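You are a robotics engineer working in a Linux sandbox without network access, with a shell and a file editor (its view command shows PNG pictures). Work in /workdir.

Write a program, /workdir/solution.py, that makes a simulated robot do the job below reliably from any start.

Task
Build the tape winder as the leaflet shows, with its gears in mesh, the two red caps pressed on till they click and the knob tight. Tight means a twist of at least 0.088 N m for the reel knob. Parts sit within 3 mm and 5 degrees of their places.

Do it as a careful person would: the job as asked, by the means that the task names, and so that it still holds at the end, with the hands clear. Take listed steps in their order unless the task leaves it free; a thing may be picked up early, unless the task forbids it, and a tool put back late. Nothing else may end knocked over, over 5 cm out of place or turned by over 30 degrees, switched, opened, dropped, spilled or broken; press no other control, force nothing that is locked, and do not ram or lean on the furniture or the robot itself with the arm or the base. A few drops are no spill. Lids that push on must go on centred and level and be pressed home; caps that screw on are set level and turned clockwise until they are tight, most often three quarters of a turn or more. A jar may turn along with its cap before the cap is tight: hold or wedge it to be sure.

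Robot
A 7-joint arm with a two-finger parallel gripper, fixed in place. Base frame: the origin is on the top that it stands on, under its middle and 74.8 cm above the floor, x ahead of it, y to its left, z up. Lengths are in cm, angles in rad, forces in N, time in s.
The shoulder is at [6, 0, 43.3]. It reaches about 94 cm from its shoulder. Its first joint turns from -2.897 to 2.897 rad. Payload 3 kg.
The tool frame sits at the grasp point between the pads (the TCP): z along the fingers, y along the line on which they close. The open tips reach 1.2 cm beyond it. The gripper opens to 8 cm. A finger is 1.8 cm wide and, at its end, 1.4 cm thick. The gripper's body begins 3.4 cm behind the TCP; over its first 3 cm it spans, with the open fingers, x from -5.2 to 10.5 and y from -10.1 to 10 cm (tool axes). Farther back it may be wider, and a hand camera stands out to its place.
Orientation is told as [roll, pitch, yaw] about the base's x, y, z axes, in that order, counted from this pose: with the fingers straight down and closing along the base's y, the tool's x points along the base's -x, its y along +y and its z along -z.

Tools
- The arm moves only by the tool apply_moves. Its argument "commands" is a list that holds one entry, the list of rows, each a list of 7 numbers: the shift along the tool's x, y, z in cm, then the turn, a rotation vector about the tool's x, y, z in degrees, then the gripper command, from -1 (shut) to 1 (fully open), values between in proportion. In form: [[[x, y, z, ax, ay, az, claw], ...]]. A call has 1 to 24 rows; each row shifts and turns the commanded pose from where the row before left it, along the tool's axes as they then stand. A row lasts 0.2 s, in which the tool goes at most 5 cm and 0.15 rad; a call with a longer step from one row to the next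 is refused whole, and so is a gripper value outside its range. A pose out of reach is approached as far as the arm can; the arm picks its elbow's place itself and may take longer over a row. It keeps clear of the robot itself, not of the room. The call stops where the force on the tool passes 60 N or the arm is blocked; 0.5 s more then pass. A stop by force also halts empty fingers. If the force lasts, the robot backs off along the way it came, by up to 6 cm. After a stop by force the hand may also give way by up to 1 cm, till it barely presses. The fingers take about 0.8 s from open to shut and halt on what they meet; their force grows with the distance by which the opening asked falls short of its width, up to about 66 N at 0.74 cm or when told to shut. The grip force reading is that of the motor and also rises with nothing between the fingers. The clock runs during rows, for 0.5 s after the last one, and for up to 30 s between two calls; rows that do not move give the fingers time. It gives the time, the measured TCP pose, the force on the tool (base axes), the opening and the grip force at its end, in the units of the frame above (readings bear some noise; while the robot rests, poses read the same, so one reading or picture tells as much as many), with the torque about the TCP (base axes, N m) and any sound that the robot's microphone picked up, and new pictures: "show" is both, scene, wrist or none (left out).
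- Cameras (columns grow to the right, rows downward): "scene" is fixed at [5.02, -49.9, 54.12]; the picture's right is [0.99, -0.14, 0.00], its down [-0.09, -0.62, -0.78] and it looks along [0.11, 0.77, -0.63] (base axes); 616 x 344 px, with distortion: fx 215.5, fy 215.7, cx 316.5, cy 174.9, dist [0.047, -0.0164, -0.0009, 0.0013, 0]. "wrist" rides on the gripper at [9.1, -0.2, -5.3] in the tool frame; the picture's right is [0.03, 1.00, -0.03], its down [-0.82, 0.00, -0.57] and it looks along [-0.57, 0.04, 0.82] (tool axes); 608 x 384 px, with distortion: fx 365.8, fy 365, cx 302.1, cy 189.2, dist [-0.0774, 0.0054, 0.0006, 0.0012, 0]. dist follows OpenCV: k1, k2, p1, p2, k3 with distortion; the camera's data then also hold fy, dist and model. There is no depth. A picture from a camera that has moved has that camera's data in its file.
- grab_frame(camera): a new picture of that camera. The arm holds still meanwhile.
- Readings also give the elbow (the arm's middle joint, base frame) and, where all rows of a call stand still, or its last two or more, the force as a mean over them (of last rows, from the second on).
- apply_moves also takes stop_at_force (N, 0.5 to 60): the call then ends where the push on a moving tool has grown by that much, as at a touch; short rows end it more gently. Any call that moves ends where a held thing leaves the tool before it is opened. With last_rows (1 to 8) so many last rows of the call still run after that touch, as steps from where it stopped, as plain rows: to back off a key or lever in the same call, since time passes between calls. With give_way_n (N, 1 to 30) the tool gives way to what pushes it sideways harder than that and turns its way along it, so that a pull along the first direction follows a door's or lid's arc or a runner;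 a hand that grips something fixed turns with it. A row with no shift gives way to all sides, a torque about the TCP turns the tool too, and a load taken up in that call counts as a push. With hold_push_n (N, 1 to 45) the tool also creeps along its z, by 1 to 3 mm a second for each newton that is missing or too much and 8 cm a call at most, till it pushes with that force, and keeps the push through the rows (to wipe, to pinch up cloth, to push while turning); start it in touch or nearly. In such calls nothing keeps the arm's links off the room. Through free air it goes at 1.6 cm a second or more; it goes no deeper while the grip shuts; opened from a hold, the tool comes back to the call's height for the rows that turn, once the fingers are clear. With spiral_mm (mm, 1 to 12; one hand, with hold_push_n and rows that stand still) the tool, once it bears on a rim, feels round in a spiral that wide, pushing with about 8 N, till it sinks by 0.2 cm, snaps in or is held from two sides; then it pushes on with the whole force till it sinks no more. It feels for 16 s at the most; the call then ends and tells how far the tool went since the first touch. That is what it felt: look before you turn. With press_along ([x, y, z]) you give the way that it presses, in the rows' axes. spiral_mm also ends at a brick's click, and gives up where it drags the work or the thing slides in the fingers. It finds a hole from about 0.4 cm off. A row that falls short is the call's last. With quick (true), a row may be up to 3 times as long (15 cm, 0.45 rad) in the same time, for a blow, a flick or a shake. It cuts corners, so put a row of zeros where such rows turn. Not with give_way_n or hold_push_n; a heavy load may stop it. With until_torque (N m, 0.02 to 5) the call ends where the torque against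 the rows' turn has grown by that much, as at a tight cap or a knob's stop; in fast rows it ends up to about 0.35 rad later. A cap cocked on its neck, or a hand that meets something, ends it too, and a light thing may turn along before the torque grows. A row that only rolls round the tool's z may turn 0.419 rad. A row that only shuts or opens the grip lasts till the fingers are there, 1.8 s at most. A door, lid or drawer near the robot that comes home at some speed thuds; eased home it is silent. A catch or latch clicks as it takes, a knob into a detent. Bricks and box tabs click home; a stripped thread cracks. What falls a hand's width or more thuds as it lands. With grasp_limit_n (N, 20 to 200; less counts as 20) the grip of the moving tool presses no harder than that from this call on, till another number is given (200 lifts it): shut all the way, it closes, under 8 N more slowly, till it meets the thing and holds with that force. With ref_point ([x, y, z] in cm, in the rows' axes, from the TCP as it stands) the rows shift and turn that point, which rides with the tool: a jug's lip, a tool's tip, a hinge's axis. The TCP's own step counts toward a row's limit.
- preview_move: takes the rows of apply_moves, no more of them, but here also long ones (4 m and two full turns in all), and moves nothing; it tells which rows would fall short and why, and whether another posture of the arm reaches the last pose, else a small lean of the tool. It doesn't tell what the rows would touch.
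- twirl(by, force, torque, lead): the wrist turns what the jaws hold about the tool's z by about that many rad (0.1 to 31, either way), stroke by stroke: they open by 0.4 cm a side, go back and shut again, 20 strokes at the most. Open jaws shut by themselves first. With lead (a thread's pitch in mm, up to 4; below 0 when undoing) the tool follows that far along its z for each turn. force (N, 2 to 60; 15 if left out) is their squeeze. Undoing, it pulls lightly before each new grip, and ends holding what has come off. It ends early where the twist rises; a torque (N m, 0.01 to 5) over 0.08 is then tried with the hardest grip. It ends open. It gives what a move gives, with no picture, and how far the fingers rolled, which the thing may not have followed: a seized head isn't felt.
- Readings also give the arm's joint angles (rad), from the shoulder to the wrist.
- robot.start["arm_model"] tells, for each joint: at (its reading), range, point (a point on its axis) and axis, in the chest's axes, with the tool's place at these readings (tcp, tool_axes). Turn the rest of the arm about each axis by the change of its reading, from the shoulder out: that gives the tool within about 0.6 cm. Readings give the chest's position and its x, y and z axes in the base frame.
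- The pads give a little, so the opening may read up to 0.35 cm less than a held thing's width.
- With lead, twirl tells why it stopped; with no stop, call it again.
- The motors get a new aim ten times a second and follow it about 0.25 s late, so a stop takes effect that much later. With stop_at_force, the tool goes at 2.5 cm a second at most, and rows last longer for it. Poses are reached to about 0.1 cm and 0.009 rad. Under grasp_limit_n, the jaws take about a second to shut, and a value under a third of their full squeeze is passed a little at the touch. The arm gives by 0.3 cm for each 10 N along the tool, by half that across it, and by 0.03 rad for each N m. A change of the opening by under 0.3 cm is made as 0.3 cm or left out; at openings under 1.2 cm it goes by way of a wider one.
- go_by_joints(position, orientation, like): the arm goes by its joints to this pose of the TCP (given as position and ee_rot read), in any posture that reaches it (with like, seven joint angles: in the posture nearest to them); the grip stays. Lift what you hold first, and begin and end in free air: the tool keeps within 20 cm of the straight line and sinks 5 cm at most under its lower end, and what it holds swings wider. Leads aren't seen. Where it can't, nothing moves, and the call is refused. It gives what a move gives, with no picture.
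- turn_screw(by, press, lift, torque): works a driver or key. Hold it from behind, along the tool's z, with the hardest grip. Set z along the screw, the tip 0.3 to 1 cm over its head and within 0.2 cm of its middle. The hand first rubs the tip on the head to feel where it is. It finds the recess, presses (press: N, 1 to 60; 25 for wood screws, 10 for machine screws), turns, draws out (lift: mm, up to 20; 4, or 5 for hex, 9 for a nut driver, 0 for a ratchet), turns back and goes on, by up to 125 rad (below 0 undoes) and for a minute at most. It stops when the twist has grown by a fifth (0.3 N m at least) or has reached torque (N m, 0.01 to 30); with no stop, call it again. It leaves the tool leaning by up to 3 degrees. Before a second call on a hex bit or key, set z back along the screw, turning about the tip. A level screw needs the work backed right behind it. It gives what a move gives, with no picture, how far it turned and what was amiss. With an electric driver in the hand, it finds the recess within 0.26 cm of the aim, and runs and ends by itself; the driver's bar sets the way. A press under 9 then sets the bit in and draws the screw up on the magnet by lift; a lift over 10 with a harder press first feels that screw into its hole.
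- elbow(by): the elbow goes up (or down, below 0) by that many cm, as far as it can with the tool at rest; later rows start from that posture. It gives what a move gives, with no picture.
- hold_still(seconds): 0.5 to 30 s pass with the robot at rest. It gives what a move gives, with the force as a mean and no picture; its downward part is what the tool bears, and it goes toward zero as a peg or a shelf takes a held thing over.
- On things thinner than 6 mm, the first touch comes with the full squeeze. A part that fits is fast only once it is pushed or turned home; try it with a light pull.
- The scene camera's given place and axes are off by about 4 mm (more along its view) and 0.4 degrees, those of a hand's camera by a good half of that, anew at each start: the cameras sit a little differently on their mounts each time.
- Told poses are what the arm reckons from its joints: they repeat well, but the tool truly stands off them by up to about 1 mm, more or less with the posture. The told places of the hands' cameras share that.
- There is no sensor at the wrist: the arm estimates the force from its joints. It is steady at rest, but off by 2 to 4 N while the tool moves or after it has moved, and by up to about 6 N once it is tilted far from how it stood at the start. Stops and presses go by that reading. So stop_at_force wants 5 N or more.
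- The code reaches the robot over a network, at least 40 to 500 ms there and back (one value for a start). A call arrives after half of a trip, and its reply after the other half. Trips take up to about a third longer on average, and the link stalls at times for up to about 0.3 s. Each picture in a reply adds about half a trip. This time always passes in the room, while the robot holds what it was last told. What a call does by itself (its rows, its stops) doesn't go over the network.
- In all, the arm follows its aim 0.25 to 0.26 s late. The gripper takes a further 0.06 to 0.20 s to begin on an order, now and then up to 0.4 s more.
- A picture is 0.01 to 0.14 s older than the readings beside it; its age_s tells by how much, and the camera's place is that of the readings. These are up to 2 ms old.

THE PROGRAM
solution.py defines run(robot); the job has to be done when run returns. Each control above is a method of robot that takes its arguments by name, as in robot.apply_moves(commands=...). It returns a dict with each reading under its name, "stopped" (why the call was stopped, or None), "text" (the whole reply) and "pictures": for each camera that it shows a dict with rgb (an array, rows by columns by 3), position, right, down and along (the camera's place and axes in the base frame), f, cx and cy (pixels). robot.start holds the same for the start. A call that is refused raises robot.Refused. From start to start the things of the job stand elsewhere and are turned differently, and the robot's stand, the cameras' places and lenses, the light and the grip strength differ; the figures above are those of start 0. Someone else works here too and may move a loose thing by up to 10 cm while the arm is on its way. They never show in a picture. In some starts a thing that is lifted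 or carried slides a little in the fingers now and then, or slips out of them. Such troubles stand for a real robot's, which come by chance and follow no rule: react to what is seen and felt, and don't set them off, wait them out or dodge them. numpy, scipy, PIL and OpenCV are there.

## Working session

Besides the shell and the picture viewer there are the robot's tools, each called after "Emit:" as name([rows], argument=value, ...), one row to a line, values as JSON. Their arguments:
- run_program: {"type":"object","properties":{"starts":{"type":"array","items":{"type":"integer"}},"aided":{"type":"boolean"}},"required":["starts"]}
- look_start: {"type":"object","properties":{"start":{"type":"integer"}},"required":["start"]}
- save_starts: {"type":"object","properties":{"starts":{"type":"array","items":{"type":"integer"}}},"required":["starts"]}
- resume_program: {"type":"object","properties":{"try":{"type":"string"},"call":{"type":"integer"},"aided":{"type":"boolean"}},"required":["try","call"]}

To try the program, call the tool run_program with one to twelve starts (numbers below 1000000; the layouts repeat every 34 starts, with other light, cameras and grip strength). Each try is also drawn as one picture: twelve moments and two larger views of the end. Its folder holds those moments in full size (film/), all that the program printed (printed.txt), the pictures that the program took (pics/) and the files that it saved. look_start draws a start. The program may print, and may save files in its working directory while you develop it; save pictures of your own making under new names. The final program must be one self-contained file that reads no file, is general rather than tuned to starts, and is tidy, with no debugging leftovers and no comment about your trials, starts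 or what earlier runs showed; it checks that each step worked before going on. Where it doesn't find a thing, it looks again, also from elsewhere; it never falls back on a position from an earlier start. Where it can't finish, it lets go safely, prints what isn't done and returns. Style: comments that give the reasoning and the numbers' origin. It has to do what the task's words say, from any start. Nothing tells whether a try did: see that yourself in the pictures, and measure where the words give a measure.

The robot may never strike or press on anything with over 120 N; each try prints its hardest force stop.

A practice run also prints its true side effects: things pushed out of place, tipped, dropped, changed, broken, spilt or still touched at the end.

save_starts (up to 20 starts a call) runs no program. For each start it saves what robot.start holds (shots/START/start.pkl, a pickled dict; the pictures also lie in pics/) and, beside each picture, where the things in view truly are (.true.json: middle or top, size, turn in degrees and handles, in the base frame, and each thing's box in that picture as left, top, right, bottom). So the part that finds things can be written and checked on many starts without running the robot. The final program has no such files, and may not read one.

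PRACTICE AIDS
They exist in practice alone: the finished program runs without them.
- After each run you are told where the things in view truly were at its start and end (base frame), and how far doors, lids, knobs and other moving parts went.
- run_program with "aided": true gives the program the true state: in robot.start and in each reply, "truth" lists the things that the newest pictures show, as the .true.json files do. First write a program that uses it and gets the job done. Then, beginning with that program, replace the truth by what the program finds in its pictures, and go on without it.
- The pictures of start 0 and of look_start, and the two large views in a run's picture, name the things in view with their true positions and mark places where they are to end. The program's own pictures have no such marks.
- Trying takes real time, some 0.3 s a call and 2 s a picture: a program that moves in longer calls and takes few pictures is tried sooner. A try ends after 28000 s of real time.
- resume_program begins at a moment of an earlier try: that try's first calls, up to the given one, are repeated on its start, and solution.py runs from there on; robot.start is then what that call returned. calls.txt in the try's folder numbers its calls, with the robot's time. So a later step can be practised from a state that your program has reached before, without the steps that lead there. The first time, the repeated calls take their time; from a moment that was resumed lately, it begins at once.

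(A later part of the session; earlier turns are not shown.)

```bash
cd /workdir; cat src/a_*.py src/b_*.py
```

```text
"""Builds the tape winder as its leaflet shows.

The hand camera is calibrated on the winder's base. Every part is then found by its colour,
measured by fitting its drawing to the edges in the pictures, taken, measured again between the
fingers and lowered on to its spindle under a force stop. Units are cm, rad and N.
"""
import itertools
from dataclasses import dataclass

import cv2
import numpy as np
from scipy.spatial.transform import Rotation

# ---------------------------------------------------------------------------------------------
# Poses and pictures
# ---------------------------------------------------------------------------------------------

X, Y, Z = np.eye(3)
FINGERS_DOWN = np.diag([-1.0, 1.0, -1.0])   # the tool's axes at roll = pitch = yaw = 0


def turn(vector):
    return Rotation.from_rotvec(vector).as_matrix()


def turn_vector(matrix):
    return Rotation.from_matrix(matrix).as_rotvec()


def tool_axes(roll, pitch, yaw):
    return Rotation.from_euler("xyz", [roll, pitch, yaw]).as_matrix() @ FINGERS_DOWN


def norm(v):
    return np.linalg.norm(v, axis=-1)


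def unit(v):
    return v / np.maximum(norm(v), 1e-12)[..., None]


def wrap(angle, period=2 * np.pi):
    return (angle + period / 2) % period - period / 2


class Pose:
    """A frame: its axes are the columns of R, its origin is p."""

    def __init__(self, R=np.eye(3), p=(0, 0, 0)):
        self.R, self.p = np.array(R, float), np.array(p, float)

    def __matmul__(self, other):
        return Pose(self.R @ other.R, self.R @ other.p + self.p)

    def inv(self):
        return Pose(self.R.T, -self.R.T @ self.p)

    def out(self, points):
        return np.asarray(points, float) @ self.R.T + self.p

    def into(self, points):
        return (np.asarray(points, float) - self.p) @ self.R

    def shifted(self, by):
        return Pose(self.R, self.p + by)

    def toward(self, other, share):
        swing = turn(share * turn_vector(other.R @ self.R.T))
        return Pose(swing @ self.R, self.p + share * (other.p - self.p))

    def angle_to(self, other):
        return norm(turn_vector(other.R @ self.R.T))

    @property
    def yaw(self):
        return np.arctan2(self.R[1, 0], self.R[0, 0])

    @property
    def tilt(self):
        return np.arccos(np.clip(self.R[2, 2], -1, 1))


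class View:
    """A picture with its camera. `mount` is the camera's true pose in its told one; all views of
    the hand camera share that object, so that a calibration also corrects the earlier ones."""

    def __init__(self, picture, mount=Pose(), tool=None, opening=8.0):
        self.rgb = np.ascontiguousarray(picture["rgb"])
        self.image = cv2.GaussianBlur(self.rgb.astype(np.float32), (0, 0), 0.6)
        axes = np.column_stack([picture["right"], picture["down"], picture["along"]])
        self.told = Pose(turn(turn_vector(axes)), picture["position"])
        self.focal = np.array([picture["f"], picture.get("fy", picture["f"])])
        self.middle = np.array([picture["cx"], picture["cy"]])
        self.dist = np.array(picture.get("dist", np.zeros(5)), float)
        self.mount, self.tool, self.opening = mount, tool, opening
        self.held = None        # the thing between the fingers, which hides what is behind it
        self.likenesses = {}

    @property
    def camera(self):
        return self.told @ self.mount

    def project(self, points):
        q = self.camera.into(points)
        depth = np.maximum(q[..., 2], 1e-2)
        x, y = q[..., 0] / depth, q[..., 1] / depth
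        k1, k2, p1, p2, k3 = self.dist
        x, y = np.clip(x, -4, 4), np.clip(y, -4, 4)
        rr = np.minimum(x * x + y * y, 4.0)     # the lens model folds back outside the picture
        gain = 1 + rr * (k1 + rr * (k2 + rr * k3))
        bent = [x * gain + 2 * p1 * x * y + p2 * (rr + 2 * x * x),
                y * gain + 2 * p2 * x * y + p1 * (rr + 2 * y * y)]
        return np.stack(bent, -1) * self.focal + self.middle

    def on_level(self, pixel, height):
        """The point at that height which the pixel shows."""
        lens = np.array([[self.focal[0], 0, self.middle[0]],
                         [0, self.focal[1], self.middle[1]], [0, 0, 1]])
        flat = cv2.undistortPoints(np.array([[pixel]], float), lens, self.dist)[0, 0]
        ray = self.camera.R @ [*flat, 1.0]
        return self.camera.p + ray * (height - self.camera.p[2]) / min(ray[2], -1e-3)

    def framed(self, pixels, border=3):
        return np.all((pixels > border) & (pixels < np.array(self.rgb.shape[1::-1]) - 1 - border), -1)


def sample(image, pixels, method=cv2.INTER_LINEAR):
    """The image's values at a table of pixel places."""
    pixels = pixels.astype(np.float32)
    return cv2.remap(image, pixels[..., 0], pixels[..., 1], method, borderMode=cv2.BORDER_REPLICATE)


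# ---------------------------------------------------------------------------------------------
# Drawings: every thing is a stack of upright cylinders and prisms
# ---------------------------------------------------------------------------------------------

SPACING = 0.12      # between the points of an edge: about 3 pixels at working distance


def line(a, b, spacing=SPACING):
    """Points along an edge. Each row holds the point and the edge's direction."""
    a, b = np.array(a, float), np.array(b, float)
    n = max(1, round(norm(b - a) / spacing))
    return np.c_[a + np.outer((np.arange(n) + 0.5) / n, b - a), np.tile(unit(b - a), (n, 1))]


def loop(corners, z, spacing=SPACING):
    return np.vstack([line([*a, z], [*b, z], spacing) for a, b in zip(corners, np.roll(corners, -1, 0))])


def ring(radius, z, at=(0, 0)):
    a = np.linspace(0, 2 * np.pi, int(2 * np.pi * radius / SPACING) + 1, endpoint=False)
    c, s = np.cos(a), np.sin(a)
    return np.c_[at[0] + radius * c, at[1] + radius * s, 0 * a + z, -s, c, 0 * a]


def oblong(x0, x1, half_width):
    return np.array([[x0, -half_width], [x1, -half_width], [x1, half_width], [x0, half_width]])


def square(side):
    return oblong(-side / 2, side / 2, side / 2)


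def teeth(count):
    """Outline of a gear of module 2.5 mm with a tooth on its x axis."""
    pitch = 0.125 * count
    flank = [(r, np.arcsin(width / 2 / r))
             for r, width in ((pitch - 0.315, 0.42), (pitch, 0.34), (pitch + 0.247, 0.125))]
    tooth = [(r, -a) for r, a in flank] + flank[::-1]
    return np.array([[r * np.cos(a + at), r * np.sin(a + at)]
                     for at in np.arange(count) * 2 * np.pi / count for r, a in tooth])


class Cylinder:
    SKIN = 0.012    # taken off in sight tests, so that a solid doesn't hide its own visible edges

    def __init__(self, radius, z0, z1, at=(0, 0)):
        self.radius, self.z0, self.z1, self.at = radius, z0, z1, np.array(at, float)
        self.rims = np.vstack([ring(radius, z0, at), ring(radius, z1, at)])

    def edges(self, eye):
        away = eye[:2] - self.at
        if norm(away) < 1.05 * self.radius:
            return self.rims
        grazing = np.arctan2(away[1], away[0]) + np.array([-1, 1]) * np.arccos(self.radius / norm(away))
        sides = self.at + self.radius * np.c_[np.cos(grazing), np.sin(grazing)]
        return np.vstack([self.rims] + [line([*q, self.z0], [*q, self.z1]) for q in sides])

    def span(self, points, eye):
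        """From which share to which the lines from the points to the eye run in the cylinder."""
        start, way = points[:, :2] - self.at, eye - points
        aa = np.maximum((way[:, :2] ** 2).sum(1), 1e-12)
        nearest = -(start * way[:, :2]).sum(1) / aa
        half = np.sqrt(np.maximum(nearest ** 2 - ((start ** 2).sum(1) - (self.radius - self.SKIN) ** 2) / aa, 0))
        rise = np.where(abs(way[:, 2]) < 1e-9, 1e-9, way[:, 2])
        faces = (np.array([[self.z0 + self.SKIN], [self.z1 - self.SKIN]]) - points[:, 2]) / rise
        return (np.maximum(np.maximum(nearest - half, faces.min(0)), 0),
                np.minimum(np.minimum(nearest + half, faces.max(0)), 1))

    def hides(self, points, eye):
        enter, leave = self.span(points, eye)
        return leave > enter


class Prism(Cylinder):
    """Its outline has one radius in each direction from its middle."""

    def __init__(self, corners, z0, z1, spacing=SPACING):
        at = corners.mean(0)
        super().__init__(norm(corners - at).max(), z0, z1, at)
        self.corners = corners
        self.rims = np.vstack([loop(corners, z0, spacing), loop(corners, z1, spacing)])
        self.uprights = np.array([line([*q, z0], [*q, z1], 1.5 * spacing) for q in corners])
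        sides = unit(np.roll(corners, -1, 0) - corners)
        self.after = np.c_[sides[:, 1], -sides[:, 0]]       # outward normals beside each corner
        self.before = np.roll(self.after, 1, 0)
        outline = loop(corners, 0, 0.02)[:, :2] - at
        bearings = np.arctan2(outline[:, 1], outline[:, 0])
        self.bearings, self.radii = np.sort(bearings), norm(outline)[np.argsort(bearings)]

    def edges(self, eye):
        away = eye[:2] - self.corners
        sharp = (self.before * self.after).sum(1) < 0.3
        grazed = (self.before * away).sum(1) * (self.after * away).sum(1) < 0
        return np.vstack([self.rims, self.uprights[sharp | grazed].reshape(-1, 6)])

    def hides(self, points, eye):
        enter, leave = self.span(points, eye)
        hidden = leave > enter
        shares = np.linspace(enter[hidden], leave[hidden], 14, axis=1)[..., None]
        q = (points[hidden, None] + shares * (eye - points[hidden, None]))[..., :2] - self.at
        limit = np.interp(np.arctan2(q[..., 1], q[..., 0]), self.bearings, self.radii)
        hidden[hidden] = (norm(q) < limit - self.SKIN).any(1)
        return hidden


class Shape:
    """Solids, and marks on their faces such as the mouths of holes."""

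    def __init__(self, solids, marks=()):
        self.solids, self.marks = solids, list(marks)
        self.height = max(s.z1 for s in solids)
        walls = np.vstack([np.c_[s.rims[:, :2], np.full(len(s.rims), z)] for s in solids
                           for z in np.linspace(s.z0, s.z1, int((s.z1 - s.z0) / 0.5) + 2)])
        self.cloud = walls[np.unique(np.round(walls / 0.3), axis=0, return_index=True)[1]]
        self.middle = (self.cloud.max(0) + self.cloud.min(0)) / 2
        self.radius = norm((self.cloud - self.middle)[:, :2]).max()


@dataclass(eq=False)
class Thing:
    """A drawing at a place and a size."""
    shape: Shape
    pose: Pose
    scale: float

    def at(self, pose):
        return Thing(self.shape, pose, self.scale)

    def place(self, points):
        return self.pose.out(np.asarray(points) * self.scale)

    def local(self, points):
        return self.pose.into(points) / self.scale

    @property
    def cloud(self):
        return self.place(self.shape.cloud)

    @property
    def middle(self):
        return self.place(self.shape.middle)

    def hides(self, points, eye):
        points, eye = self.local(points), self.local(eye)
        return np.any([s.hides(points, eye) for s in self.shape.solids], 0)

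    def seen_edges(self, view, others=()):
        """Points and directions of the edges that the view should show."""
        eye = view.camera.p
        edges = np.vstack([s.edges(self.local(eye)) for s in self.shape.solids] + self.shape.marks)
        points, directions = self.place(edges[:, :3]), edges[:, 3:] @ self.pose.R.T
        seen = view.framed(view.project(points)) & ~behind_fingers(view, points)
        for thing in filter(None, (self, view.held, *others)):
            seen[seen] = ~thing.hides(points[seen], eye)
        return points[seen], directions[seen]

    def silhouette(self, view):
        mask = np.zeros(view.rgb.shape[:2], np.uint8)
        for solid in self.shape.solids:
            pixels = np.round(view.project(self.place(solid.rims[:, :3]))).astype(np.int32)
            cv2.fillConvexPoly(mask, cv2.convexHull(pixels), 1)
        return mask > 0


TIP = 1.2           # the fingertips reach so far beyond the TCP


def finger_boxes(opening):
    """Low and high corners, in the tool's frame, of boxes round the fingers. These are 1.8 by
    1.4 cm at their ends and thicken toward the hand."""
    boxes = []
    for z0, z1, half, thick in ((0.2, TIP, 0.9, 1.6), (-1.0, 0.2, 0.95, 2.1), (-3.4, -1.0, 1.05, 2.7)):
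        inner, outer = opening / 2, opening / 2 + thick
        boxes += [[[-half, inner, z0], [half, outer, z1]], [[-half, -outer, z0], [half, -inner, z1]]]
    return np.array(boxes)


def lines_cross(points, eye, boxes):
    """Which of the lines from the points to the eye run through one of the boxes."""
    way = (eye - points)[:, None, None]
    shares = (boxes - points[:, None, None]) / np.where(abs(way) < 1e-9, 1e-9, way)
    return (np.maximum(shares.min(2).max(-1), 0) < np.minimum(shares.max(2).min(-1), 1)).any(1)


def behind_fingers(view, points):
    # The millimetre of margin keeps the fingers' own outline from being taken for a part's.
    boxes = finger_boxes(view.opening) + [[-0.1], [0.1]]
    return lines_cross(view.tool.into(points), view.tool.into(view.camera.p), boxes)


# ---------------------------------------------------------------------------------------------
# The kit. Measured from close pictures and given for a base plate 20 cm long; all of it scales
# with the plate. The base's x runs from the crank to the roller, its y toward the leaflet.
# ---------------------------------------------------------------------------------------------

CRANK_PIN, IDLER_PIN, REEL_PIN, ROLLER_PIN = (-6.192, 0), (-2.13, 0), (0.93, 0), (7.609, -1.602)
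PIN_TOPS = {CRANK_PIN: 5.75, IDLER_PIN: 3.35, REEL_PIN: 7.8, ROLLER_PIN: 6.55}
PLATE_TOP = 1.4
BOARD_MIDDLE, BOARD_THICKNESS = np.array([0, -4.8, 0]), 0.82


def spindle(at, shoulder, tip_radius):
    return [Cylinder(0.776, 1.54, 1.57, at), Cylinder(0.394, 1.57, shoulder, at),
            Cylinder(tip_radius, shoulder + 0.1, PIN_TOPS[at] - 0.08, at)]


def bored(solids, *radii):
    return Shape(solids, [ring(r, z) for r in radii for z in (0, solids[-1].z1)])


def gear(count, height):
    return bored([Prism(teeth(count), 0, 0.985), Cylinder(1.045, 0.985, 2.39),
                  Prism(square(1.385), 2.39, height)], 0.43)


BASE = Shape([Prism(oblong(-9.969, 9.969, 4.418), 0.35, 1.325, 0.3),
              *spindle(CRANK_PIN, 5.0, 0.277), *spindle(IDLER_PIN, 2.59, 0.277), *spindle(REEL_PIN, 7.02, 0.25),
              Cylinder(0.693, 1.42, 3.77, ROLLER_PIN), Cylinder(0.394, 3.77, 6.48, ROLLER_PIN)])


@dataclass(eq=False)
class Kind:
    name: str
    shape: Shape
    colour: str
    width: float        # between the pads
    tips: float         # height of the fingertips over its foot: 2 mm clear of what is under them
    period: float = 0   # degrees of spin after which it is the same again; 0 if it is round
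    flats: tuple = ()   # bearings in degrees along which the pads may close; any if there are none
    two_faced: bool = False     # it may go on either way up


QUARTERS = (0, 90, 180, 270)
LARGE_GEAR = Kind("large gear", gear(20, 3.39), "white", 1.4, 2.55, 90, QUARTERS)
REEL_GEAR = Kind("reel gear", gear(12, 3.99), "blue", 1.4, 2.6, 90, QUARTERS)
# The idler is held across two gaps, so that each pad bears on two teeth.
IDLER = Kind("idler gear", bored([Prism(teeth(12), 0, 0.985)], 0.43), "yellow", 3.4, 0.18,
             30, tuple(range(15, 360, 30)), two_faced=True)
CAP = Kind("red cap", Shape([Cylinder(0.746, 0, 1.04)]), "red", 1.5, 0.18)
CRANK = Kind("crank", Shape([Cylinder(1.342, 0, 0.98), Prism(oblong(-3.66, -1.1, 0.63), 0, 0.75),
                             Cylinder(0.69, 1.05, 3.42, (-3.0, 0))],
                            [loop(square(1.48), z) for z in (0, 0.98)]),
             "black", 2.7, 0.18, 360, (90, 270))
ROLLER = Kind("guide roller", bored([Cylinder(1.085, 0, 0.27), Cylinder(0.79, 0.27, 1.92),
                                     Cylinder(1.085, 1.92, 2.19)], 0.43),
              "brass", 2.2, 0.18, two_faced=True)
LOWER_FLANGE = Kind("lower flange", Shape([Cylinder(2.785, 0, 0.28), Cylinder(1.186, 0.28, 1.685)],
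                                          [loop(square(1.485), z) for z in (0, 1.685)]),
                    "orange", 2.4, 0.45, 90)
COIL = Kind("tape coil", bored([Cylinder(2.39, 0, 1.335)], 1.25, 1.39), "black", 4.8, 0.22,
            two_faced=True)
UPPER_FLANGE = Kind("upper flange", bored([Cylinder(2.785, 0, 0.28), Cylinder(0.975, 0.28, 1.28)], 0.425),
                    "teal", 2.0, 0.45)
KNOB = Kind("reel knob", Shape([Cylinder(1.37, 0, 1.18)]), "black", 2.8, 0.2)
KINDS = (LARGE_GEAR, REEL_GEAR, IDLER, CAP, CRANK, ROLLER, LOWER_FLANGE, COIL, UPPER_FLANGE, KNOB)


@dataclass(eq=False)
class Step:
    kind: Kind
    pin: tuple
    seat: float         # height of the part's foot over the board once it is home


# The leaflet's pictures 2 to 10, in their order.
STEPS = (Step(LARGE_GEAR, CRANK_PIN, 1.6), Step(REEL_GEAR, REEL_PIN, 1.6),
         Step(IDLER, IDLER_PIN, 1.6), Step(CAP, IDLER_PIN, 2.65),
         Step(ROLLER, ROLLER_PIN, 3.8), Step(CRANK, CRANK_PIN, 4.0), Step(CAP, CRANK_PIN, 5.05),
         Step(LOWER_FLANGE, REEL_PIN, 4.0), Step(COIL, REEL_PIN, 4.3),
         Step(UPPER_FLANGE, REEL_PIN, 5.7), Step(KNOB, REEL_PIN, 7.05))
```

```bash
cd /workdir; cat src/c_*.py src/d_*.py src/e_*.py
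```

```text
# ---------------------------------------------------------------------------------------------
# Fitting drawings to pictures
# ---------------------------------------------------------------------------------------------

COARSE_TO_FINE = (7, 5, 3.5, 2.5, 1.5, 1.5)     # pixels within which edges are sought, round by round
FINE = (3, 2, 1.5, 1.5)


def match_edges(view, points, directions, reach):
    """Seeks a colour step across each edge point. Gives how many pixels off it lies, how distinct
    it is (0 to 1), and how many pixels a shift of the point by a cm along each axis would make."""
    if not len(points):
        return np.zeros(0), np.zeros(0), np.zeros((0, 3))
    pixels = view.project(points)
    slopes = (view.project(points[:, None] + 0.01 * np.eye(3)) - pixels[:, None]) * 100
    along = unit(np.einsum("ni,nij->nj", directions, slopes))
    across = np.c_[-along[:, 1], along[:, 0]]
    offsets = np.arange(-reach - 1, reach + 1.01, 0.5)
    track = pixels[:, None] + across[:, None] * offsets[:, None]
    left, right = (sample(view.image, track + side * along[:, None], cv2.INTER_CUBIC) for side in (-1, 1))
    profile = (left + right) / 2
    step = norm(profile[:, 2:] - profile[:, :-2])
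    peaks = (step[:, 1:-1] >= step[:, :-2]) & (step[:, 1:-1] > step[:, 2:])
    # An edge that crosses the track aslant also differs from left to right, and isn't this one.
    aslant = norm(left - right)[:, 2:-2]
    distinct = peaks * step[:, 1:-1] ** 2 / (step[:, 1:-1] ** 2 + aslant ** 2 + 7.0 ** 2)
    best = (distinct * step[:, 1:-1] ** 0.25 * np.exp(-(offsets[2:-2] / reach) ** 2)).argmax(1)
    rows = np.arange(len(points))
    a, b, c = (step[rows, best + k] for k in range(3))
    miss = offsets[best + 2] + np.clip(0.25 * (a - c) / np.minimum(a - 2 * b + c, -1e-6), -0.25, 0.25)
    return miss, distinct[rows, best], np.einsum("nij,nj->ni", slopes, across)


def robust_step(slopes, misses, weights, reach, prior_slopes, prior_misses):
    """Least squares in which edges far from the consensus count little. The prior's rows come in
    standard deviations; one edge point is worth about one pixel, as neighbours share their errors."""
    step = np.zeros(slopes.shape[1])
    for width in (0.6, 0.4, 0.25, 0.25):
        w = weights / (1 + ((misses - slopes @ step) / (width * reach)) ** 2)
        step = np.linalg.solve(slopes.T @ (slopes * w[:, None]) + prior_slopes.T @ prior_slopes,
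                               slopes.T @ (w * misses) + prior_slopes.T @ prior_misses)
    return step


def fit(thing, views, play, reaches=COARSE_TO_FINE, others=(), axes=np.eye(3)):
    """Moves a thing on to its edges in the views. `play` tells how far off it is expected to be:
    three shifts along `axes` and three turns about them."""
    first = thing.pose
    stiffness = np.kron(np.eye(2), axes.T) / np.array(play, float)[:, None]
    for reach in reaches:
        rows = []
        for view in views:
            points, directions = thing.seen_edges(view, others)
            miss, weight, slope = match_edges(view, points, directions, reach)
            rows.append(np.c_[slope, np.cross(points - thing.pose.p, slope), miss, weight])
        rows = np.vstack(rows)
        back = np.r_[first.p - thing.pose.p, turn_vector(first.R @ thing.pose.R.T)]
        step = robust_step(rows[:, :6], rows[:, 6], rows[:, 7], reach, stiffness, stiffness @ back)
        thing = thing.at(Pose(turn(step[3:]) @ thing.pose.R, thing.pose.p + step[:3]))
    return thing


def support(thing, view, others=()):
    """Which share of a thing's edges the view bears out."""
    miss, weight, _ = match_edges(view, *thing.seen_edges(view, others), 2)
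    return (weight * np.exp(-(miss / 0.8) ** 2)).sum() / max(len(miss), 20)


def calibrate(base, views, reaches):
    """Fits the base's pose, the kit's scale and the camera's seat on its mount together. The views
    need different turns and leans of the hand, or the last can't be told from the first."""
    mount = views[0].mount
    # The mount is said to be off by some 2.5 mm and a quarter degree; the base lies level.
    stiffness = np.diag(1 / np.array([3, 3, 1, 0.003, 0.003, 0.2, 0.05] + [0.25] * 3 + [0.005] * 3))
    for reach in reaches:
        rows = []
        for view in views:
            points, directions = base.seen_edges(view)
            miss, weight, slope = match_edges(view, points, directions, reach)
            arm, camera = points - base.pose.p, view.camera
            rows.append(np.c_[slope, np.cross(arm, slope), (arm * slope).sum(1), -slope @ camera.R,
                              -np.cross(points - camera.p, slope) @ camera.R, miss, weight])
        rows = np.vstack(rows)
        back = np.r_[0, 0, 0, np.cross(base.pose.R[:, 2], Z), 0, -mount.p, -turn_vector(mount.R)]
        step = robust_step(rows[:, :13], rows[:, 13], rows[:, 14], reach, stiffness, stiffness @ back)
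        base = Thing(BASE, Pose(turn(step[3:6]) @ base.pose.R, base.pose.p + step[:3]), base.scale * (1 + step[6]))
        moved = mount @ Pose(turn(step[10:]), step[7:10])
        mount.R, mount.p = moved.R, moved.p
    return base


# ---------------------------------------------------------------------------------------------
# Finding things
# ---------------------------------------------------------------------------------------------

def spot_base(view):
    """The base's rough pose and how clearly it shows: on a plan drawn from the picture it is a
    green oblong near the back edge of a larger blue one, the board."""
    cell = 0.5
    grid = np.arange(-100, 100, cell)
    pixels = view.project(np.dstack([*np.meshgrid(grid, grid), np.full((len(grid),) * 2, 1.5)]))
    shown = view.framed(pixels)
    r, g, b = np.log(sample(view.image, pixels) + 10).transpose(2, 0, 1)
    green, blue = (tint - np.median(tint[shown]) for tint in (g - (r + b) / 2, b - r))
    layers = np.float32(np.dstack([green.clip(-0.03, 0.15), blue.clip(-0.05, 0.2), shown]) * shown[..., None])
    u, v = np.meshgrid(np.arange(0, 110, cell), np.arange(-45, 55, cell))
    best = (-1, None)
    for yaw in np.radians(np.arange(-90, 90, 3)):
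        frame = Pose(turn(Z * yaw))
        plan = sample(layers, (frame.out(np.dstack([u, v, 0 * u]))[..., :2] - grid[0]) / cell)

        def mean(du, dv, length, width):
            sums = cv2.blur(plan, (int(length / cell) | 1, int(width / cell) | 1))
            sums = np.roll(sums, (-int(dv / cell), -int(du / cell)), (0, 1))
            return sums[..., :2] / np.maximum(sums[..., 2:], 0.5)

        plate = mean(0, 0, 19, 8.5) - (mean(0, 6.5, 19, 2) + mean(0, -6.5, 19, 2)
                                       + mean(12.5, 0, 2, 8) + mean(-12.5, 0, 2, 8)) / 4
        board = mean(0, -5, 62, 28) - (mean(0, 12, 58, 3) + mean(0, -21.5, 58, 3)
                                       + mean(35, -5, 3, 26) + mean(-35, -5, 3, 26)) / 4
        score = (plate[..., 0] + 0.6 * board[..., 1]) * ((u > 35) & (u < 72) & (v > -22) & (v < 38))
        k = np.unravel_index(score.argmax(), score.shape)
        if score[k] > best[0]:
            best = (score[k], Pose(frame.R, frame.out([u[k], v[k], 0.3])))
    return best


def plan(views, layers, points, hiders=()):
    """The mean of what the views show at a table of points; `layers` holds an image for each view."""
    total, count = 0, 1e-6
    for view, layer in zip(views, layers):
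        pixels = view.project(points)
        shown = view.framed(pixels)
        shown[shown] = ~behind_fingers(view, points[shown])
        for thing in hiders:
            shown[shown] = ~thing.hides(points[shown], view.camera.p)
        total = total + np.atleast_3d(sample(layer, pixels)) * shown[..., None]
        count = count + shown[..., None]
    return np.float32(total / count), count[..., 0] > 0.5


def grid(xs, ys, z):
    return np.dstack([*np.meshgrid(xs, ys), np.full((len(ys), len(xs)), z)])


def measure_board(views, bench):
    """The board's low and high corner in the base's frame, and its colour. Its edges lie where its
    blue gives way most sharply to the bench's warm grey."""
    images = [view.image for view in views]
    colours, shown = plan(views, images, bench.out(grid(np.arange(-28, 29), np.arange(-17, 8), 0)))
    board_colour, reaches = np.median(colours[shown], 0), []
    for side, expected, half in ((np.pi, 32, 12), (-np.pi / 2, 14.4, 28), (0, 32, 12), (np.pi / 2, 14.4, 28)):
        outward = expected + np.arange(-3.5, 3.5, 0.1)
        frame = bench @ Pose(turn(Z * side), BOARD_MIDDLE)
        colours, shown = plan(views, images, frame.out(grid(outward, np.arange(-half, half, 0.5), 0)))
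        warmth = np.log(colours + 10) @ [1.3, 0, -1]
        steps = np.clip(warmth[:, 4:] - warmth[:, :-4], -0.2, 0.2) * shown[:, 4:] * shown[:, :-4]
        reaches.append(outward[2 + steps.sum(0).argmax()])
    return BOARD_MIDDLE + [[-reaches[0], -reaches[1], -BOARD_THICKNESS], [*reaches[2:], 0]], board_colour


def measure_leaflet(views, bench):
    """The middle of the sheet's lower edge in the base's frame, and how clearly it shows: it is a
    bright margin behind a line of shadow, at least 38 cm long."""
    cell = 0.2
    us, vs = np.arange(-50, 50, cell), np.arange(10.4, 40, cell)
    colours, shown = plan(views, [view.image for view in views], bench.out(grid(us, vs, -0.26)))
    layers = np.float32(np.dstack([np.log(colours[..., 0] + 10), shown]))
    best = (-1, None)
    for yaw in np.radians(np.arange(-26, 26, 0.5)):
        points = Pose(turn(Z * yaw)).out(grid(np.arange(-45, 45), np.arange(2, 30, cell), -BOARD_THICKNESS))
        light, seen = sample(layers, (points[..., :2] - [us[0], vs[0]]) / cell).transpose(2, 0, 1)
        steps = np.clip(light[3:] - light[:-3], -0.3, 0.3) * (seen[3:] * seen[:-3] > 0.99)
        # The printed lines farther up the sheet are steps too, but there is no bare bench before them.
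        bare = np.roll(cv2.blur(abs(steps), (1, 11)), 11, 0)
        score = cv2.blur(steps - bare, (43, 1))
        k = np.unravel_index(score.argmax(), score.shape)
        if score[k] > best[0]:
            best = (score[k], Pose(turn(Z * yaw), points[k]))
    return best


# In degrees, with the board taken as grey. From light to light they stray by up to 12.
HUES = {"red": 5, "orange": 22, "brass": 36, "yellow": 42, "teal": 182, "blue": 221}


def likeness(view, colour, board_colour):
    """How much each pixel looks like that colour, from 0 to 1."""
    if colour not in view.likenesses:
        rgb = (view.image + 5) / (board_colour + 5)
        chroma = rgb @ np.exp(2j * np.pi / 3 * np.arange(3)) / rgb.max(-1)
        vivid = np.clip((abs(chroma) - 0.22) / 0.12, 0, 1)
        if colour in HUES:
            like = vivid * np.clip((24 - abs(wrap(np.angle(chroma, deg=True) - HUES[colour], 360))) / 8, 0, 1)
        else:
            # Black and white are judged against some 10 cm round about, which takes out the arm's shadow.
            grey = view.image.mean(-1)
            size = int(10 * view.focal[0] / max(view.camera.p[2], 10) / 4) | 1
            ground = cv2.resize(cv2.medianBlur(np.uint8(grey[::4, ::4]), size), grey.shape[::-1])
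            contrast = np.log((grey + 10) / (ground + 10.0))
            like = (1 - vivid) * np.clip((contrast - 0.05 if colour == "white" else -contrast - 0.15) / 0.25, 0, 1)
        view.likenesses[colour] = np.float32(like)
    return view.likenesses[colour]


def edge_bearings(image):
    """Each pixel's edge as a complex number: its size tells how distinct the edge is, and its angle
    is twice the bearing along it, so that it doesn't matter which side is the brighter."""
    slopes = (cv2.Sobel(image, -1, 1, 0) + 1j * cv2.Sobel(image, -1, 0, 1)) / 4
    return -(slopes ** 2).sum(-1) / ((abs(slopes) ** 2).sum(-1) + 12.0 ** 2)


def patch_weights(thing, view):
    """Weights that sum to 1 over a thing's silhouette, and to -1 over a band of 5 mm round it."""
    inside = thing.silhouette(view)
    size = int(view.focal[0] / norm(thing.middle - view.camera.p)) | 1
    band = (cv2.dilate(np.uint8(inside), np.ones((size, size))) > 0) & ~inside
    return np.float32(inside / max(inside.sum(), 1) - band / max(band.sum(), 1))


def slide(thing, views, features, shifts):
    """The thing at that one of the shifts where its edges and its patch of colour match the views
    best, and how well they do."""
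    score = 0
    for view, feature in zip(views, features):
        points, directions = thing.seen_edges(view)
        if len(points) < 10:
            continue
        pixels = view.project(points)
        bearings = (unit(view.project(points + 0.01 * directions) - pixels) @ [1, 1j]) ** 2 / len(points)
        template = np.zeros(feature.shape, np.float32)
        template[..., 2] = 0.5 * patch_weights(thing, view)
        columns, rows = np.round(pixels).astype(int).T
        np.add.at(template[..., :2], (rows, columns), np.c_[bearings.real, bearings.imag])
        moves = view.project(thing.middle + shifts) - view.project(thing.middle)
        pad = int(abs(moves).max()) + 2
        x, y, w, h = cv2.boundingRect(np.uint8(template[..., 2] != 0))
        window = cv2.getRectSubPix(feature, (w + 2 * pad, h + 2 * pad), (x + (w - 1) / 2, y + (h - 1) / 2))
        score = score + sample(cv2.matchTemplate(window, template[y:y + h, x:x + w], cv2.TM_CCORR),
                               (moves + pad)[None])[0]
    return np.max(score), thing.at(thing.pose.shifted(shifts[np.argmax(score)]))


# ---------------------------------------------------------------------------------------------
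# The arm
# ---------------------------------------------------------------------------------------------

SHOULDER = np.array([6, 0, 43.3])


class Trouble(Exception):
    """A step didn't work out; the text says how."""


class Linkage:
    """The arm's kinematics as the robot tells them, for many postures at once."""

    def __init__(self, start):
        model = start["arm_model"]
        chest = Pose(np.transpose(start["chest axes"]), start["chest position"])
        self.at, self.range = np.array(model["at"]), np.array(model["range"])
        self.points, self.axes = chest.out(model["point"]), unit(np.array(model["axis"]) @ chest.R.T)
        self.tool = Pose(tool_axes(*start["ee_rot"]), start["position"])

    def forward(self, joints):
        """Points on the joints' axes, these axes, and the tool's axes and place."""
        R, p = np.tile(np.eye(3), (len(joints), 1, 1)), np.zeros((len(joints), 3))
        points, axes = [], []
        for point, axis, angle in zip(self.points, self.axes, (joints - self.at).T):
            points.append(R @ point + p)
            axes.append(R @ axis)
            R = R @ turn(np.outer(angle, axis))
            p = points[-1] - R @ point
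        return np.stack(points, 1), np.stack(axes, 1), R @ self.tool.R, R @ self.tool.p + p

    def postures(self, poses, swivel=0.0, near=None):
        """Joint angles for the poses, and which poses they reach. The spare freedom is spent on
        staying `near` a posture, or else on keeping the forearm untwisted and the third joint at
        `swivel` (above 0 the elbow leans to the right)."""
        goal_R, goal_p = np.array([q.R for q in poses]), np.array([q.p for q in poses])
        low, high = self.range[:, 0] + 0.04, self.range[:, 1] - 0.04
        low[3] = 0.5        # the elbow is straight at 0.47
        liked = np.array([0, 0.5, swivel, 2.2, 0, 0.4, 0]) if near is None else near
        liking = np.array([0, 0, 0.3, 0, 0.05, 0, 0])
        joints = np.tile(liked, (len(poses), 1))
        if near is None:
            bearing = np.arctan2(goal_p[:, 1] - SHOULDER[1], goal_p[:, 0] - SHOULDER[0])
            yaw, roll = np.arctan2(-goal_R[:, 0, 1], goal_R[:, 1, 1]), self.range[6].mean()
            joints[:, 0], joints[:, 6] = bearing - swivel, roll + wrap(bearing - yaw - roll)
        for _ in range(45):
            points, axes, R, p = self.forward(joints)
            # A radian weighs as much as 30 cm.
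            error = np.c_[goal_p - p, 30 * turn_vector(goal_R @ R.transpose(0, 2, 1))]
            slopes = np.concatenate([np.cross(axes, p[:, None] - points), 30 * axes], 2)
            pull = (slopes @ error[..., None])[..., 0] + liking * (liked - joints)
            damping = np.ones_like(joints) * (0.3 + 4 * norm(error)[:, None]) + liking
            for _ in range(2):      # the second time with the joints held that press on their limits
                matrix = slopes @ slopes.transpose(0, 2, 1) + damping[..., None] * np.eye(7)
                step = np.linalg.solve(matrix, pull[..., None])[..., 0]
                damping = damping + 1e7 * ((joints <= low) & (step < 0) | (joints >= high) & (step > 0))
            joints = np.clip(joints + step / np.maximum(1, abs(step).max(1) / 0.4)[:, None], low, high)
        return joints, norm(error) < 0.06


class Arm:
    """Moves the tool and keeps the newest readings."""

    def __init__(self, robot):
        self.robot, self.linkage, self.mount = robot, Linkage(robot.start), Pose()
        self.claw, self.sounds = 1.0, ""
        self.note(robot.start)
        self.aim = self.pose        # the commanded pose, from which rows count
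        self.camera = self.pose.inv() @ View(robot.start["pictures"]["wrist"]).told

    def note(self, reply):
        self.pose = Pose(tool_axes(*reply["ee_rot"]), reply["position"])
        self.joints, self.opening = np.array(reply["joint angles"]), reply["gripper_width"]
        self.sounds += " " + str(reply.get("heard", ""))
        self.reply = reply

    def look(self):
        picture = self.robot.grab_frame(camera="wrist")["pictures"]["wrist"]
        return View(picture, self.mount, self.pose, self.opening)

    def glide(self, goal, speed=12.0, **options):
        """Goes straight to the goal at about so many cm a second. Tells whether nothing stopped it."""
        start = self.aim
        count = int(max(norm(goal.p - start.p) / (0.2 * speed), start.angle_to(goal) / 0.12) + 0.999)
        poses = [start.toward(goal, share) for share in np.linspace(0, 1, count + 1)]
        rows = [np.r_[a.into(b.p), np.degrees(turn_vector(a.R.T @ b.R)), self.claw].tolist()
                for a, b in zip(poses, poses[1:])]
        for first in range(0, count, 24):
            self.note(self.robot.apply_moves(commands=[rows[first:first + 24]], **options))
            if self.reply["stopped"] or "out of reach" in self.reply["text"]:
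                self.aim = self.pose
                return False
        self.aim = goal
        return True

    def ease(self, goal, speed, **options):
        """Glides to the goal and makes up for the arm's sag. Part of what it now stands off its aim
        is chance friction, so only 70% of that is taken to last."""
        sag = Pose().toward(self.pose.inv() @ self.aim, 0.7)
        return self.glide(goal @ sag, speed, **options)

    def swing(self, goal, joints):
        """Goes by the joints to the goal in the given posture. Tells whether nothing stopped it."""
        angles = Rotation.from_matrix(goal.R @ FINGERS_DOWN).as_euler("xyz")
        self.note(self.robot.go_by_joints(position=goal.p.tolist(), orientation=angles.tolist(),
                                          like=joints.tolist()))
        self.aim = self.pose if self.reply["stopped"] else goal
        return not self.reply["stopped"]

    def jaws(self, opening, **options):
        self.claw = float(np.clip(opening / 4 - 1, -1, 1))
        self.note(self.robot.apply_moves(commands=[[[0, 0, 0, 0, 0, 0, self.claw]] * 2], **options))
```

```bash
cd /workdir; cat src/f_*.py src/g_*.py
```

```text
# ---------------------------------------------------------------------------------------------
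# Keeping clear of things
# ---------------------------------------------------------------------------------------------

# The hand's body in the tool's frame: 20 cm long, and slimmer toward the fingers.
HAND_BOXES = np.array([[[-2.2, -10.3, -5.4], [2.2, 10.3, -3.4]], [[-3.2, -10.4, -12.6], [3.2, 10.4, -5.4]]])
# The robot's own mounting plate, the turntable under it, the arm's foot and the mast, in its frame.
STAND_BOXES = np.array([[[-20, -13.3, 7], [14.8, 24, 10.2]], [[-12, -12, -1], [12, 12, 7]],
                        [[-10, -7.5, 10], [13, 7.5, 24]], [[-19, 12, 10], [-12, 19, 100]]])
# In the base's frame, with some cm to spare: the wall shelves over the back of the bench, and the
# bench beyond the board's far end, where other things lie.
FURNITURE_BOXES = np.array([[[-90, 15, 58], [90, 60, 130]], [[39.5, -25, -1], [80, 25, 5.5]]])
LEAFLET_LEAN = 0.55             # it leans back so far on its prop
SWIVELS = (0.15, 0.7, -0.4)     # the elbow is best a little on the side away from the shelves


def box_gaps(points, boxes):
    """Distance from each point to the nearest of the boxes; below zero inside one."""
    nearest = np.full(points.shape[:-1], np.inf)
    for low, high in boxes:
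        beyond = np.maximum(low - points, points - high)
        nearest = np.minimum(nearest, norm(np.maximum(beyond, 0)) + np.minimum(beyond.max(-1), 0))
    return nearest


def box_points(boxes, spacing):
    grids = [np.meshgrid(*[np.linspace(a, b, int((b - a) / spacing) + 2) for a, b in zip(*box)]) for box in boxes]
    return np.vstack([np.reshape(grid, (3, -1)).T for grid in grids])


class Room:
    """What is known to stand round the arm."""

    def __init__(self, arm, base):
        self.arm, self.base = arm, base
        # Until they are measured, the board is taken to be everywhere and the leaflet to run along
        # all of its back edge.
        self.board = np.array([[-60, -40, -BOARD_THICKNESS], [60, 40, 0]], float)
        self.leaflet, self.leaflet_width = Pose(p=(0, 11, -BOARD_THICKNESS)), 76.0
        self.loose = []         # (kind, thing) of the parts that lie about
        self.mounted = {}       # step: thing
        self.held = None        # the thing between the fingers, in the tool's frame
        x, y, z = arm.camera.p
        self.body = np.vstack([HAND_BOXES, [[[x - 1.6, y - 2.4, z - 3.0], [x + 2.4, y + 2.4, z + 1.0]],
                                            [[2, y - 1.5, z - 5.0], [x, y + 1.5, z - 0.3]]]])

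    @property
    def bench(self):
        """The base's frame, set level: its origin lies on the board."""
        return Pose(turn(Z * self.base.pose.yaw), self.base.pose.p)

    @property
    def things(self):
        return [self.base, *self.mounted.values(), *(thing for _, thing in self.loose)]

    @property
    def floors(self):
        """The bench, the board and the base's plate as boxes."""
        return np.array([[[-90, -30, -9], [90, 60, -BOARD_THICKNESS]], self.board,
                         np.array([[-10, -4.5, 0], [10, 4.5, PLATE_TOP]]) * self.base.scale])

    def floor_gaps(self, points):
        return box_gaps(self.bench.into(points), self.floors)

    def floor_under(self, points):
        """The height of what lies under the points."""
        flat = self.bench.into(points)[..., :2]
        return self.base.pose.p[2] + np.max([np.where(((flat > low[:2]) & (flat < high[:2])).all(-1), high[2],
                                                      -BOARD_THICKNESS) for low, high in self.floors], 0)

    def wall_gaps(self, points):
        """Distance of points from the furniture, the leaflet and the robot's stand."""
        local = self.bench.into(points)
        x, y, z = np.moveaxis(self.leaflet.into(local), -1, 0)
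        leaflet = np.max([abs(x) - self.leaflet_width / 2, z - 29,
                          z * np.sin(LEAFLET_LEAN) - y * np.cos(LEAFLET_LEAN)], 0)
        return np.min([box_gaps(local, FURNITURE_BOXES), box_gaps(points, STAND_BOXES), leaflet], 0)

    def hand_gaps(self, poses, opening, held=None, target=None):
        """For each tool pose: how far the fingers and what they hold stay from all things but their
        target, how far from the floors, and how far the rest of the hand stays from anything."""
        R, p = np.array([q.R for q in poses]), np.array([q.p for q in poses])

        def gaps(boxes, points, things):
            cloud = np.vstack([thing.cloud for thing in things])
            cloud = cloud[norm(cloud[:, None] - p).min(1) < norm(points).max() + 2]
            points = points @ R.transpose(0, 2, 1) + p[:, None]
            return (np.c_[box_gaps((cloud - p[:, None]) @ R, boxes), self.wall_gaps(points)].min(1),
                    self.floor_gaps(points).min(1))

        fingers = finger_boxes(opening)
        points, body = box_points(fingers, 0.6), box_points(self.body, 2.5)
        if held:
            fingers = np.vstack([fingers, [[held.cloud.min(0), held.cloud.max(0)]]])
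            points = np.vstack([points, held.cloud[::3]])
        # Round the shoulder the arm itself is a post of 12 cm radius.
        around = body @ R.transpose(0, 2, 1) + p[:, None] - SHOULDER
        trunk = norm(around - around[..., 2:].clip(-18, 3) * Z).min(1) - 12
        return np.array([*gaps(fingers, points, [thing for thing in self.things if thing is not target]),
                         np.min([*gaps(self.body, body, self.things), trunk], 0)])

    def arm_gaps(self, joints):
        """For each posture, how far the links stay from everything. They are taken as balls."""
        points, axes, R, p = self.arm.linkage.forward(joints)
        elbow, wrist, back = points[:, 3], points[:, 4], -R[:, :, 2]
        balls = [(p + 15 * back, 5), (p + 21 * back, 5), (p + 26 * back, 4.5), (wrist, 6),
                 ((2 * wrist + elbow) / 3, 7), ((wrist + 2 * elbow) / 3, 8), (points[:, 2], 7),
                 (elbow + 5 * axes[:, 3], 7), (elbow - 5 * axes[:, 3], 7)]
        middles, radii = np.stack([b[0] for b in balls], 1), np.array([b[1] for b in balls])
        return (np.minimum(self.wall_gaps(middles), self.floor_gaps(middles) - 2) - radii).min(1)

    def reachable(self, poses):
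        """Yields the number and the clearest posture of each pose that has one, in their order."""
        for first in range(0, len(poses), 40):
            postures, gaps = [], []
            for swivel in SWIVELS:
                joints, reached = self.arm.linkage.postures(poses[first:first + 40], swivel)
                postures.append(joints)
                gaps.append(np.minimum(self.arm_gaps(joints), 7) * reached)     # more is no better
            for k, best in enumerate(np.argmax(gaps, 0)):
                if gaps[best][k] > 1:
                    yield first + k, postures[best][k]

    def outline(self):
        """The outermost points of the hand and of what it holds, in the tool's frame."""
        corners = box_points(np.vstack([finger_boxes(self.arm.opening), self.body]), 30)
        return np.vstack([corners, self.held.cloud]) if self.held else corners

    def raised(self, pose, height):
        """The pose, lifted till nothing hangs lower than that over the board."""
        return pose.shifted(Z * max(0, self.base.pose.p[2] + height - pose.out(self.outline())[:, 2].min()))

    def swing_is_clear(self, start, end):
        """Whether the straight way between two postures is free. Parts can be moved unseen, so it
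        also has to pass over the tallest of them (4.4 cm), wherever that may stand."""
        joints = np.linspace(start, end, int(abs(end - start).max() / 0.04) + 3)
        _, _, R, p = self.arm.linkage.forward(joints)
        lowest = (self.outline() @ R[:, 2].T + p[:, 2]).min() - self.base.pose.p[2]
        links = self.arm_gaps(joints)
        if lowest < 4.9 or links.min() < min(0.5, links[0], links[-1]) - 0.5:
            return False
        hand = np.min(self.hand_gaps([Pose(*q) for q in zip(R, p)], self.arm.opening, self.held), 0)
        return hand.min() > min(0.9, hand[0] - 0.1)

    def hop(self, goal, joints):
        """Goes up and over to above the goal, as low as is clear: a part that slips then doesn't
        fall far. Tells whether there is such a way."""
        arm = self.arm
        for height in (5.5, 7.5, 10, 13, 18):
            here, there = self.raised(arm.aim, height), self.raised(goal, height)
            (start,), (leaves,) = arm.linkage.postures([here], near=arm.joints)
            (end,), (arrives,) = arm.linkage.postures([there], near=joints)
            if leaves and arrives and self.swing_is_clear(start, end):
                short = abs(end - start).max() < 0.3        # then the straight line is the same way
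                try:
                    if arm.glide(here) and (arm.glide(there) if short else arm.swing(there, end)):
                        return True
                except arm.robot.Refused:
                    continue
                raise Trouble("the arm was stopped on its way")
        return False

    def travel(self, goal, joints):
        """Goes to the goal, if need be by way of the free air before the base. Tells whether there
        is a way. For a goal near by the arm keeps its posture, and with it its small errors."""
        arm = self.arm
        kept, (reached,) = arm.linkage.postures([goal], near=arm.joints)
        if reached and abs(kept - arm.joints).max() < 0.4 and self.arm_gaps(kept)[0] > 1:
            joints = kept[0]
        if not self.hop(goal, joints):
            midway = [Pose(tool_axes(0, 0, self.base.pose.yaw + spin), self.bench.out([0, -12, 20]))
                      for spin in (0.8, 0)]
            if not any(self.hop(midway[k], q) and self.hop(goal, joints) for k, q in self.reachable(midway)):
                return False
        if not (arm.glide(self.raised(goal, 5.5)) and arm.glide(goal, 2.5, stop_at_force=10)):
            arm.glide(arm.aim.shifted(2 * Z))
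            raise Trouble("the hand met something on its way down")
        return True

    def go_to_first(self, poses, margin=1.2):
        """Goes to the first of the poses that is clear and in reach, and gives its number."""
        gaps = np.min(self.hand_gaps(poses, self.arm.opening, self.held), 0)
        clear = np.flatnonzero(gaps > margin)
        for k, joints in itertools.islice(self.reachable([poses[k] for k in clear]), 0, 20, 4):
            if self.travel(poses[clear[k]], joints):
                return clear[k]
        raise Trouble("the hand can't get there")

    def look_at(self, target, distance, yaw, slant, margin=1.5):
        """A picture of the target from about that far, looking toward `yaw` and `slant` off the
        vertical, or from as near to that as the room allows."""
        camera = self.arm.camera
        ahead = np.arccos(camera.R[2, 2])       # the camera's slant when the fingers point down
        changes = sorted(itertools.product(np.radians(range(-180, 180, 20)), (0, -0.25, 0.25, -0.5, 0.5), (0, 4, 9)),
                         key=lambda c: abs(c[0]) + 2 * abs(c[1]) + c[2] / 8)
        poses = []
        for swung, slanted, farther in changes:
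            R = tool_axes(0, ahead - slant - slanted, yaw + swung)
            poses.append(Pose(R, target - R @ camera.out([0, 0, distance + farther])))
        self.go_to_first(poses, margin)
        return self.arm.look()


# Of a part's edges 45 to 80% show in a picture; a drawing laid on something else gets up to 30%.
CONVINCING = 0.36


class Finder:
    """Finds and measures the loose parts."""

    def __init__(self, room, board_colour):
        self.room, self.board_colour = room, board_colour

    def rating(self, kind, thing, views):
        """How well a thing is borne out: the share of its edges that show, or nothing if its colour
        doesn't. Black and white stand out less, what with gleams, shadows and the pale bench."""
        patch = np.mean([(patch_weights(thing, view) * likeness(view, kind.colour, self.board_colour)).sum()
                         for view in views])
        return np.mean([support(thing, view) for view in views]) * (patch > (0.5 if kind.colour in HUES else 0.1))

    def spots(self, kind, views):
        """The places with a patch of the kind's colour and size, the likeliest first."""
        room, cell = self.room, 0.4
        points = room.bench.out(grid(np.arange(-44, 46, cell), np.arange(-26, 24, cell), 0))
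        points[..., 2] = room.floor_under(points) + 0.8
        layers = [likeness(view, kind.colour, self.board_colour) for view in views]
        like = plan(views, layers, points, room.mounted.values())[0][..., 0]
        size = kind.shape.radius / cell
        score = cv2.GaussianBlur(like, (0, 0), 0.5 * size) - 1.3 * cv2.GaussianBlur(like, (0, 0), 1.3 * size)
        peaks = (score == cv2.dilate(score, np.ones((7, 7)))) & (score > 0.05) & (room.wall_gaps(points) > 0.5)
        return points[peaks][np.argsort(-score[peaks])]

    def search(self, kind, views, spot, reach=1.3):
        """The likeliest pose of such a part near the spot, and its rating."""
        room = self.room
        features = []
        for view in views:
            edges = edge_bearings(view.image)
            features.append(np.float32(np.dstack([edges.real, edges.imag,
                                                  likeness(view, kind.colour, self.board_colour)])))
        # Near an edge it may lie on either level, or tilted from the one to the other.
        around = ring(kind.shape.radius + 0.8, 0)[:, :3]
        floors = room.floor_under(spot + around)
        downhill = np.cross(unit((floors - floors.mean()) @ around), Z)
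        tilts = (0, 0.2, 0.4) if np.ptp(floors) > 0.1 else (0,)
        steps = np.arange(-reach, reach, 0.06)
        shifts = np.vstack([grid(steps, steps, z).reshape(-1, 3)
                            for z in np.arange(floors.min(), floors.max() + 0.1, BOARD_THICKNESS / 3)])
        spins = np.arange(0, np.radians(kind.period) or 1e-3, 0.25 / kind.shape.radius)
        tries = []
        for tilt, spin in itertools.product(tilts, spins):
            thing = Thing(kind.shape, Pose(turn(tilt * downhill) @ turn(Z * spin)), room.base.scale)
            thing.pose.p += [*(spot - thing.middle)[:2], -thing.cloud[:, 2].min()]
            tries.append(slide(thing, views, features, shifts))
        lean = 0.15 if len(tilts) > 1 else 0.01
        fits = [fit(thing, views, (0.3, 0.3, 0.05 + lean, lean, lean, 0.2), FINE)
                for _, thing in sorted(tries, key=lambda t: -t[0])[:4]]
        return max(((self.rating(kind, thing, views), thing) for thing in fits), key=lambda t: t[0])

    def take_stock(self, views):
        """Lists all the parts that lie about."""
        room = self.room
        room.loose = []
        for kind in KINDS:
            wanted = sum(step.kind is kind and step not in room.mounted for step in STEPS)
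            taken = np.vstack([thing.cloud for thing in room.things])[:, :2]
            spots = [spot for spot in self.spots(kind, views) if norm(taken - spot[:2]).min() > 0.7] if wanted else []
            found = [self.search(kind, best_views(views, spot), spot) for spot in spots[:wanted + 4]]
            chosen = []
            for rating, thing in sorted(found, key=lambda t: -t[0]):
                if rating > CONVINCING and all(norm(thing.middle - other.middle) > 1 for other in chosen):
                    chosen.append(thing)
                    log("  stock", kind.name, rating, thing.middle, np.degrees(thing.pose.tilt))  #DBG
            room.loose += [(kind, thing) for thing in chosen[:wanted]]


def best_views(views, spot, count=3):
    """The views that show a spot whole and from nearest."""
    around = spot + 2 * np.vstack([np.eye(3), -np.eye(3)[:2]])
    def demerit(view):
        hidden = ~view.framed(view.project(around)) | behind_fingers(view, around)
        return 100 * hidden.sum() + norm(view.camera.p - spot)
    views = sorted(views, key=demerit)[:count]
    return [view for view in views if demerit(view) < demerit(views[0]) + 60]
```

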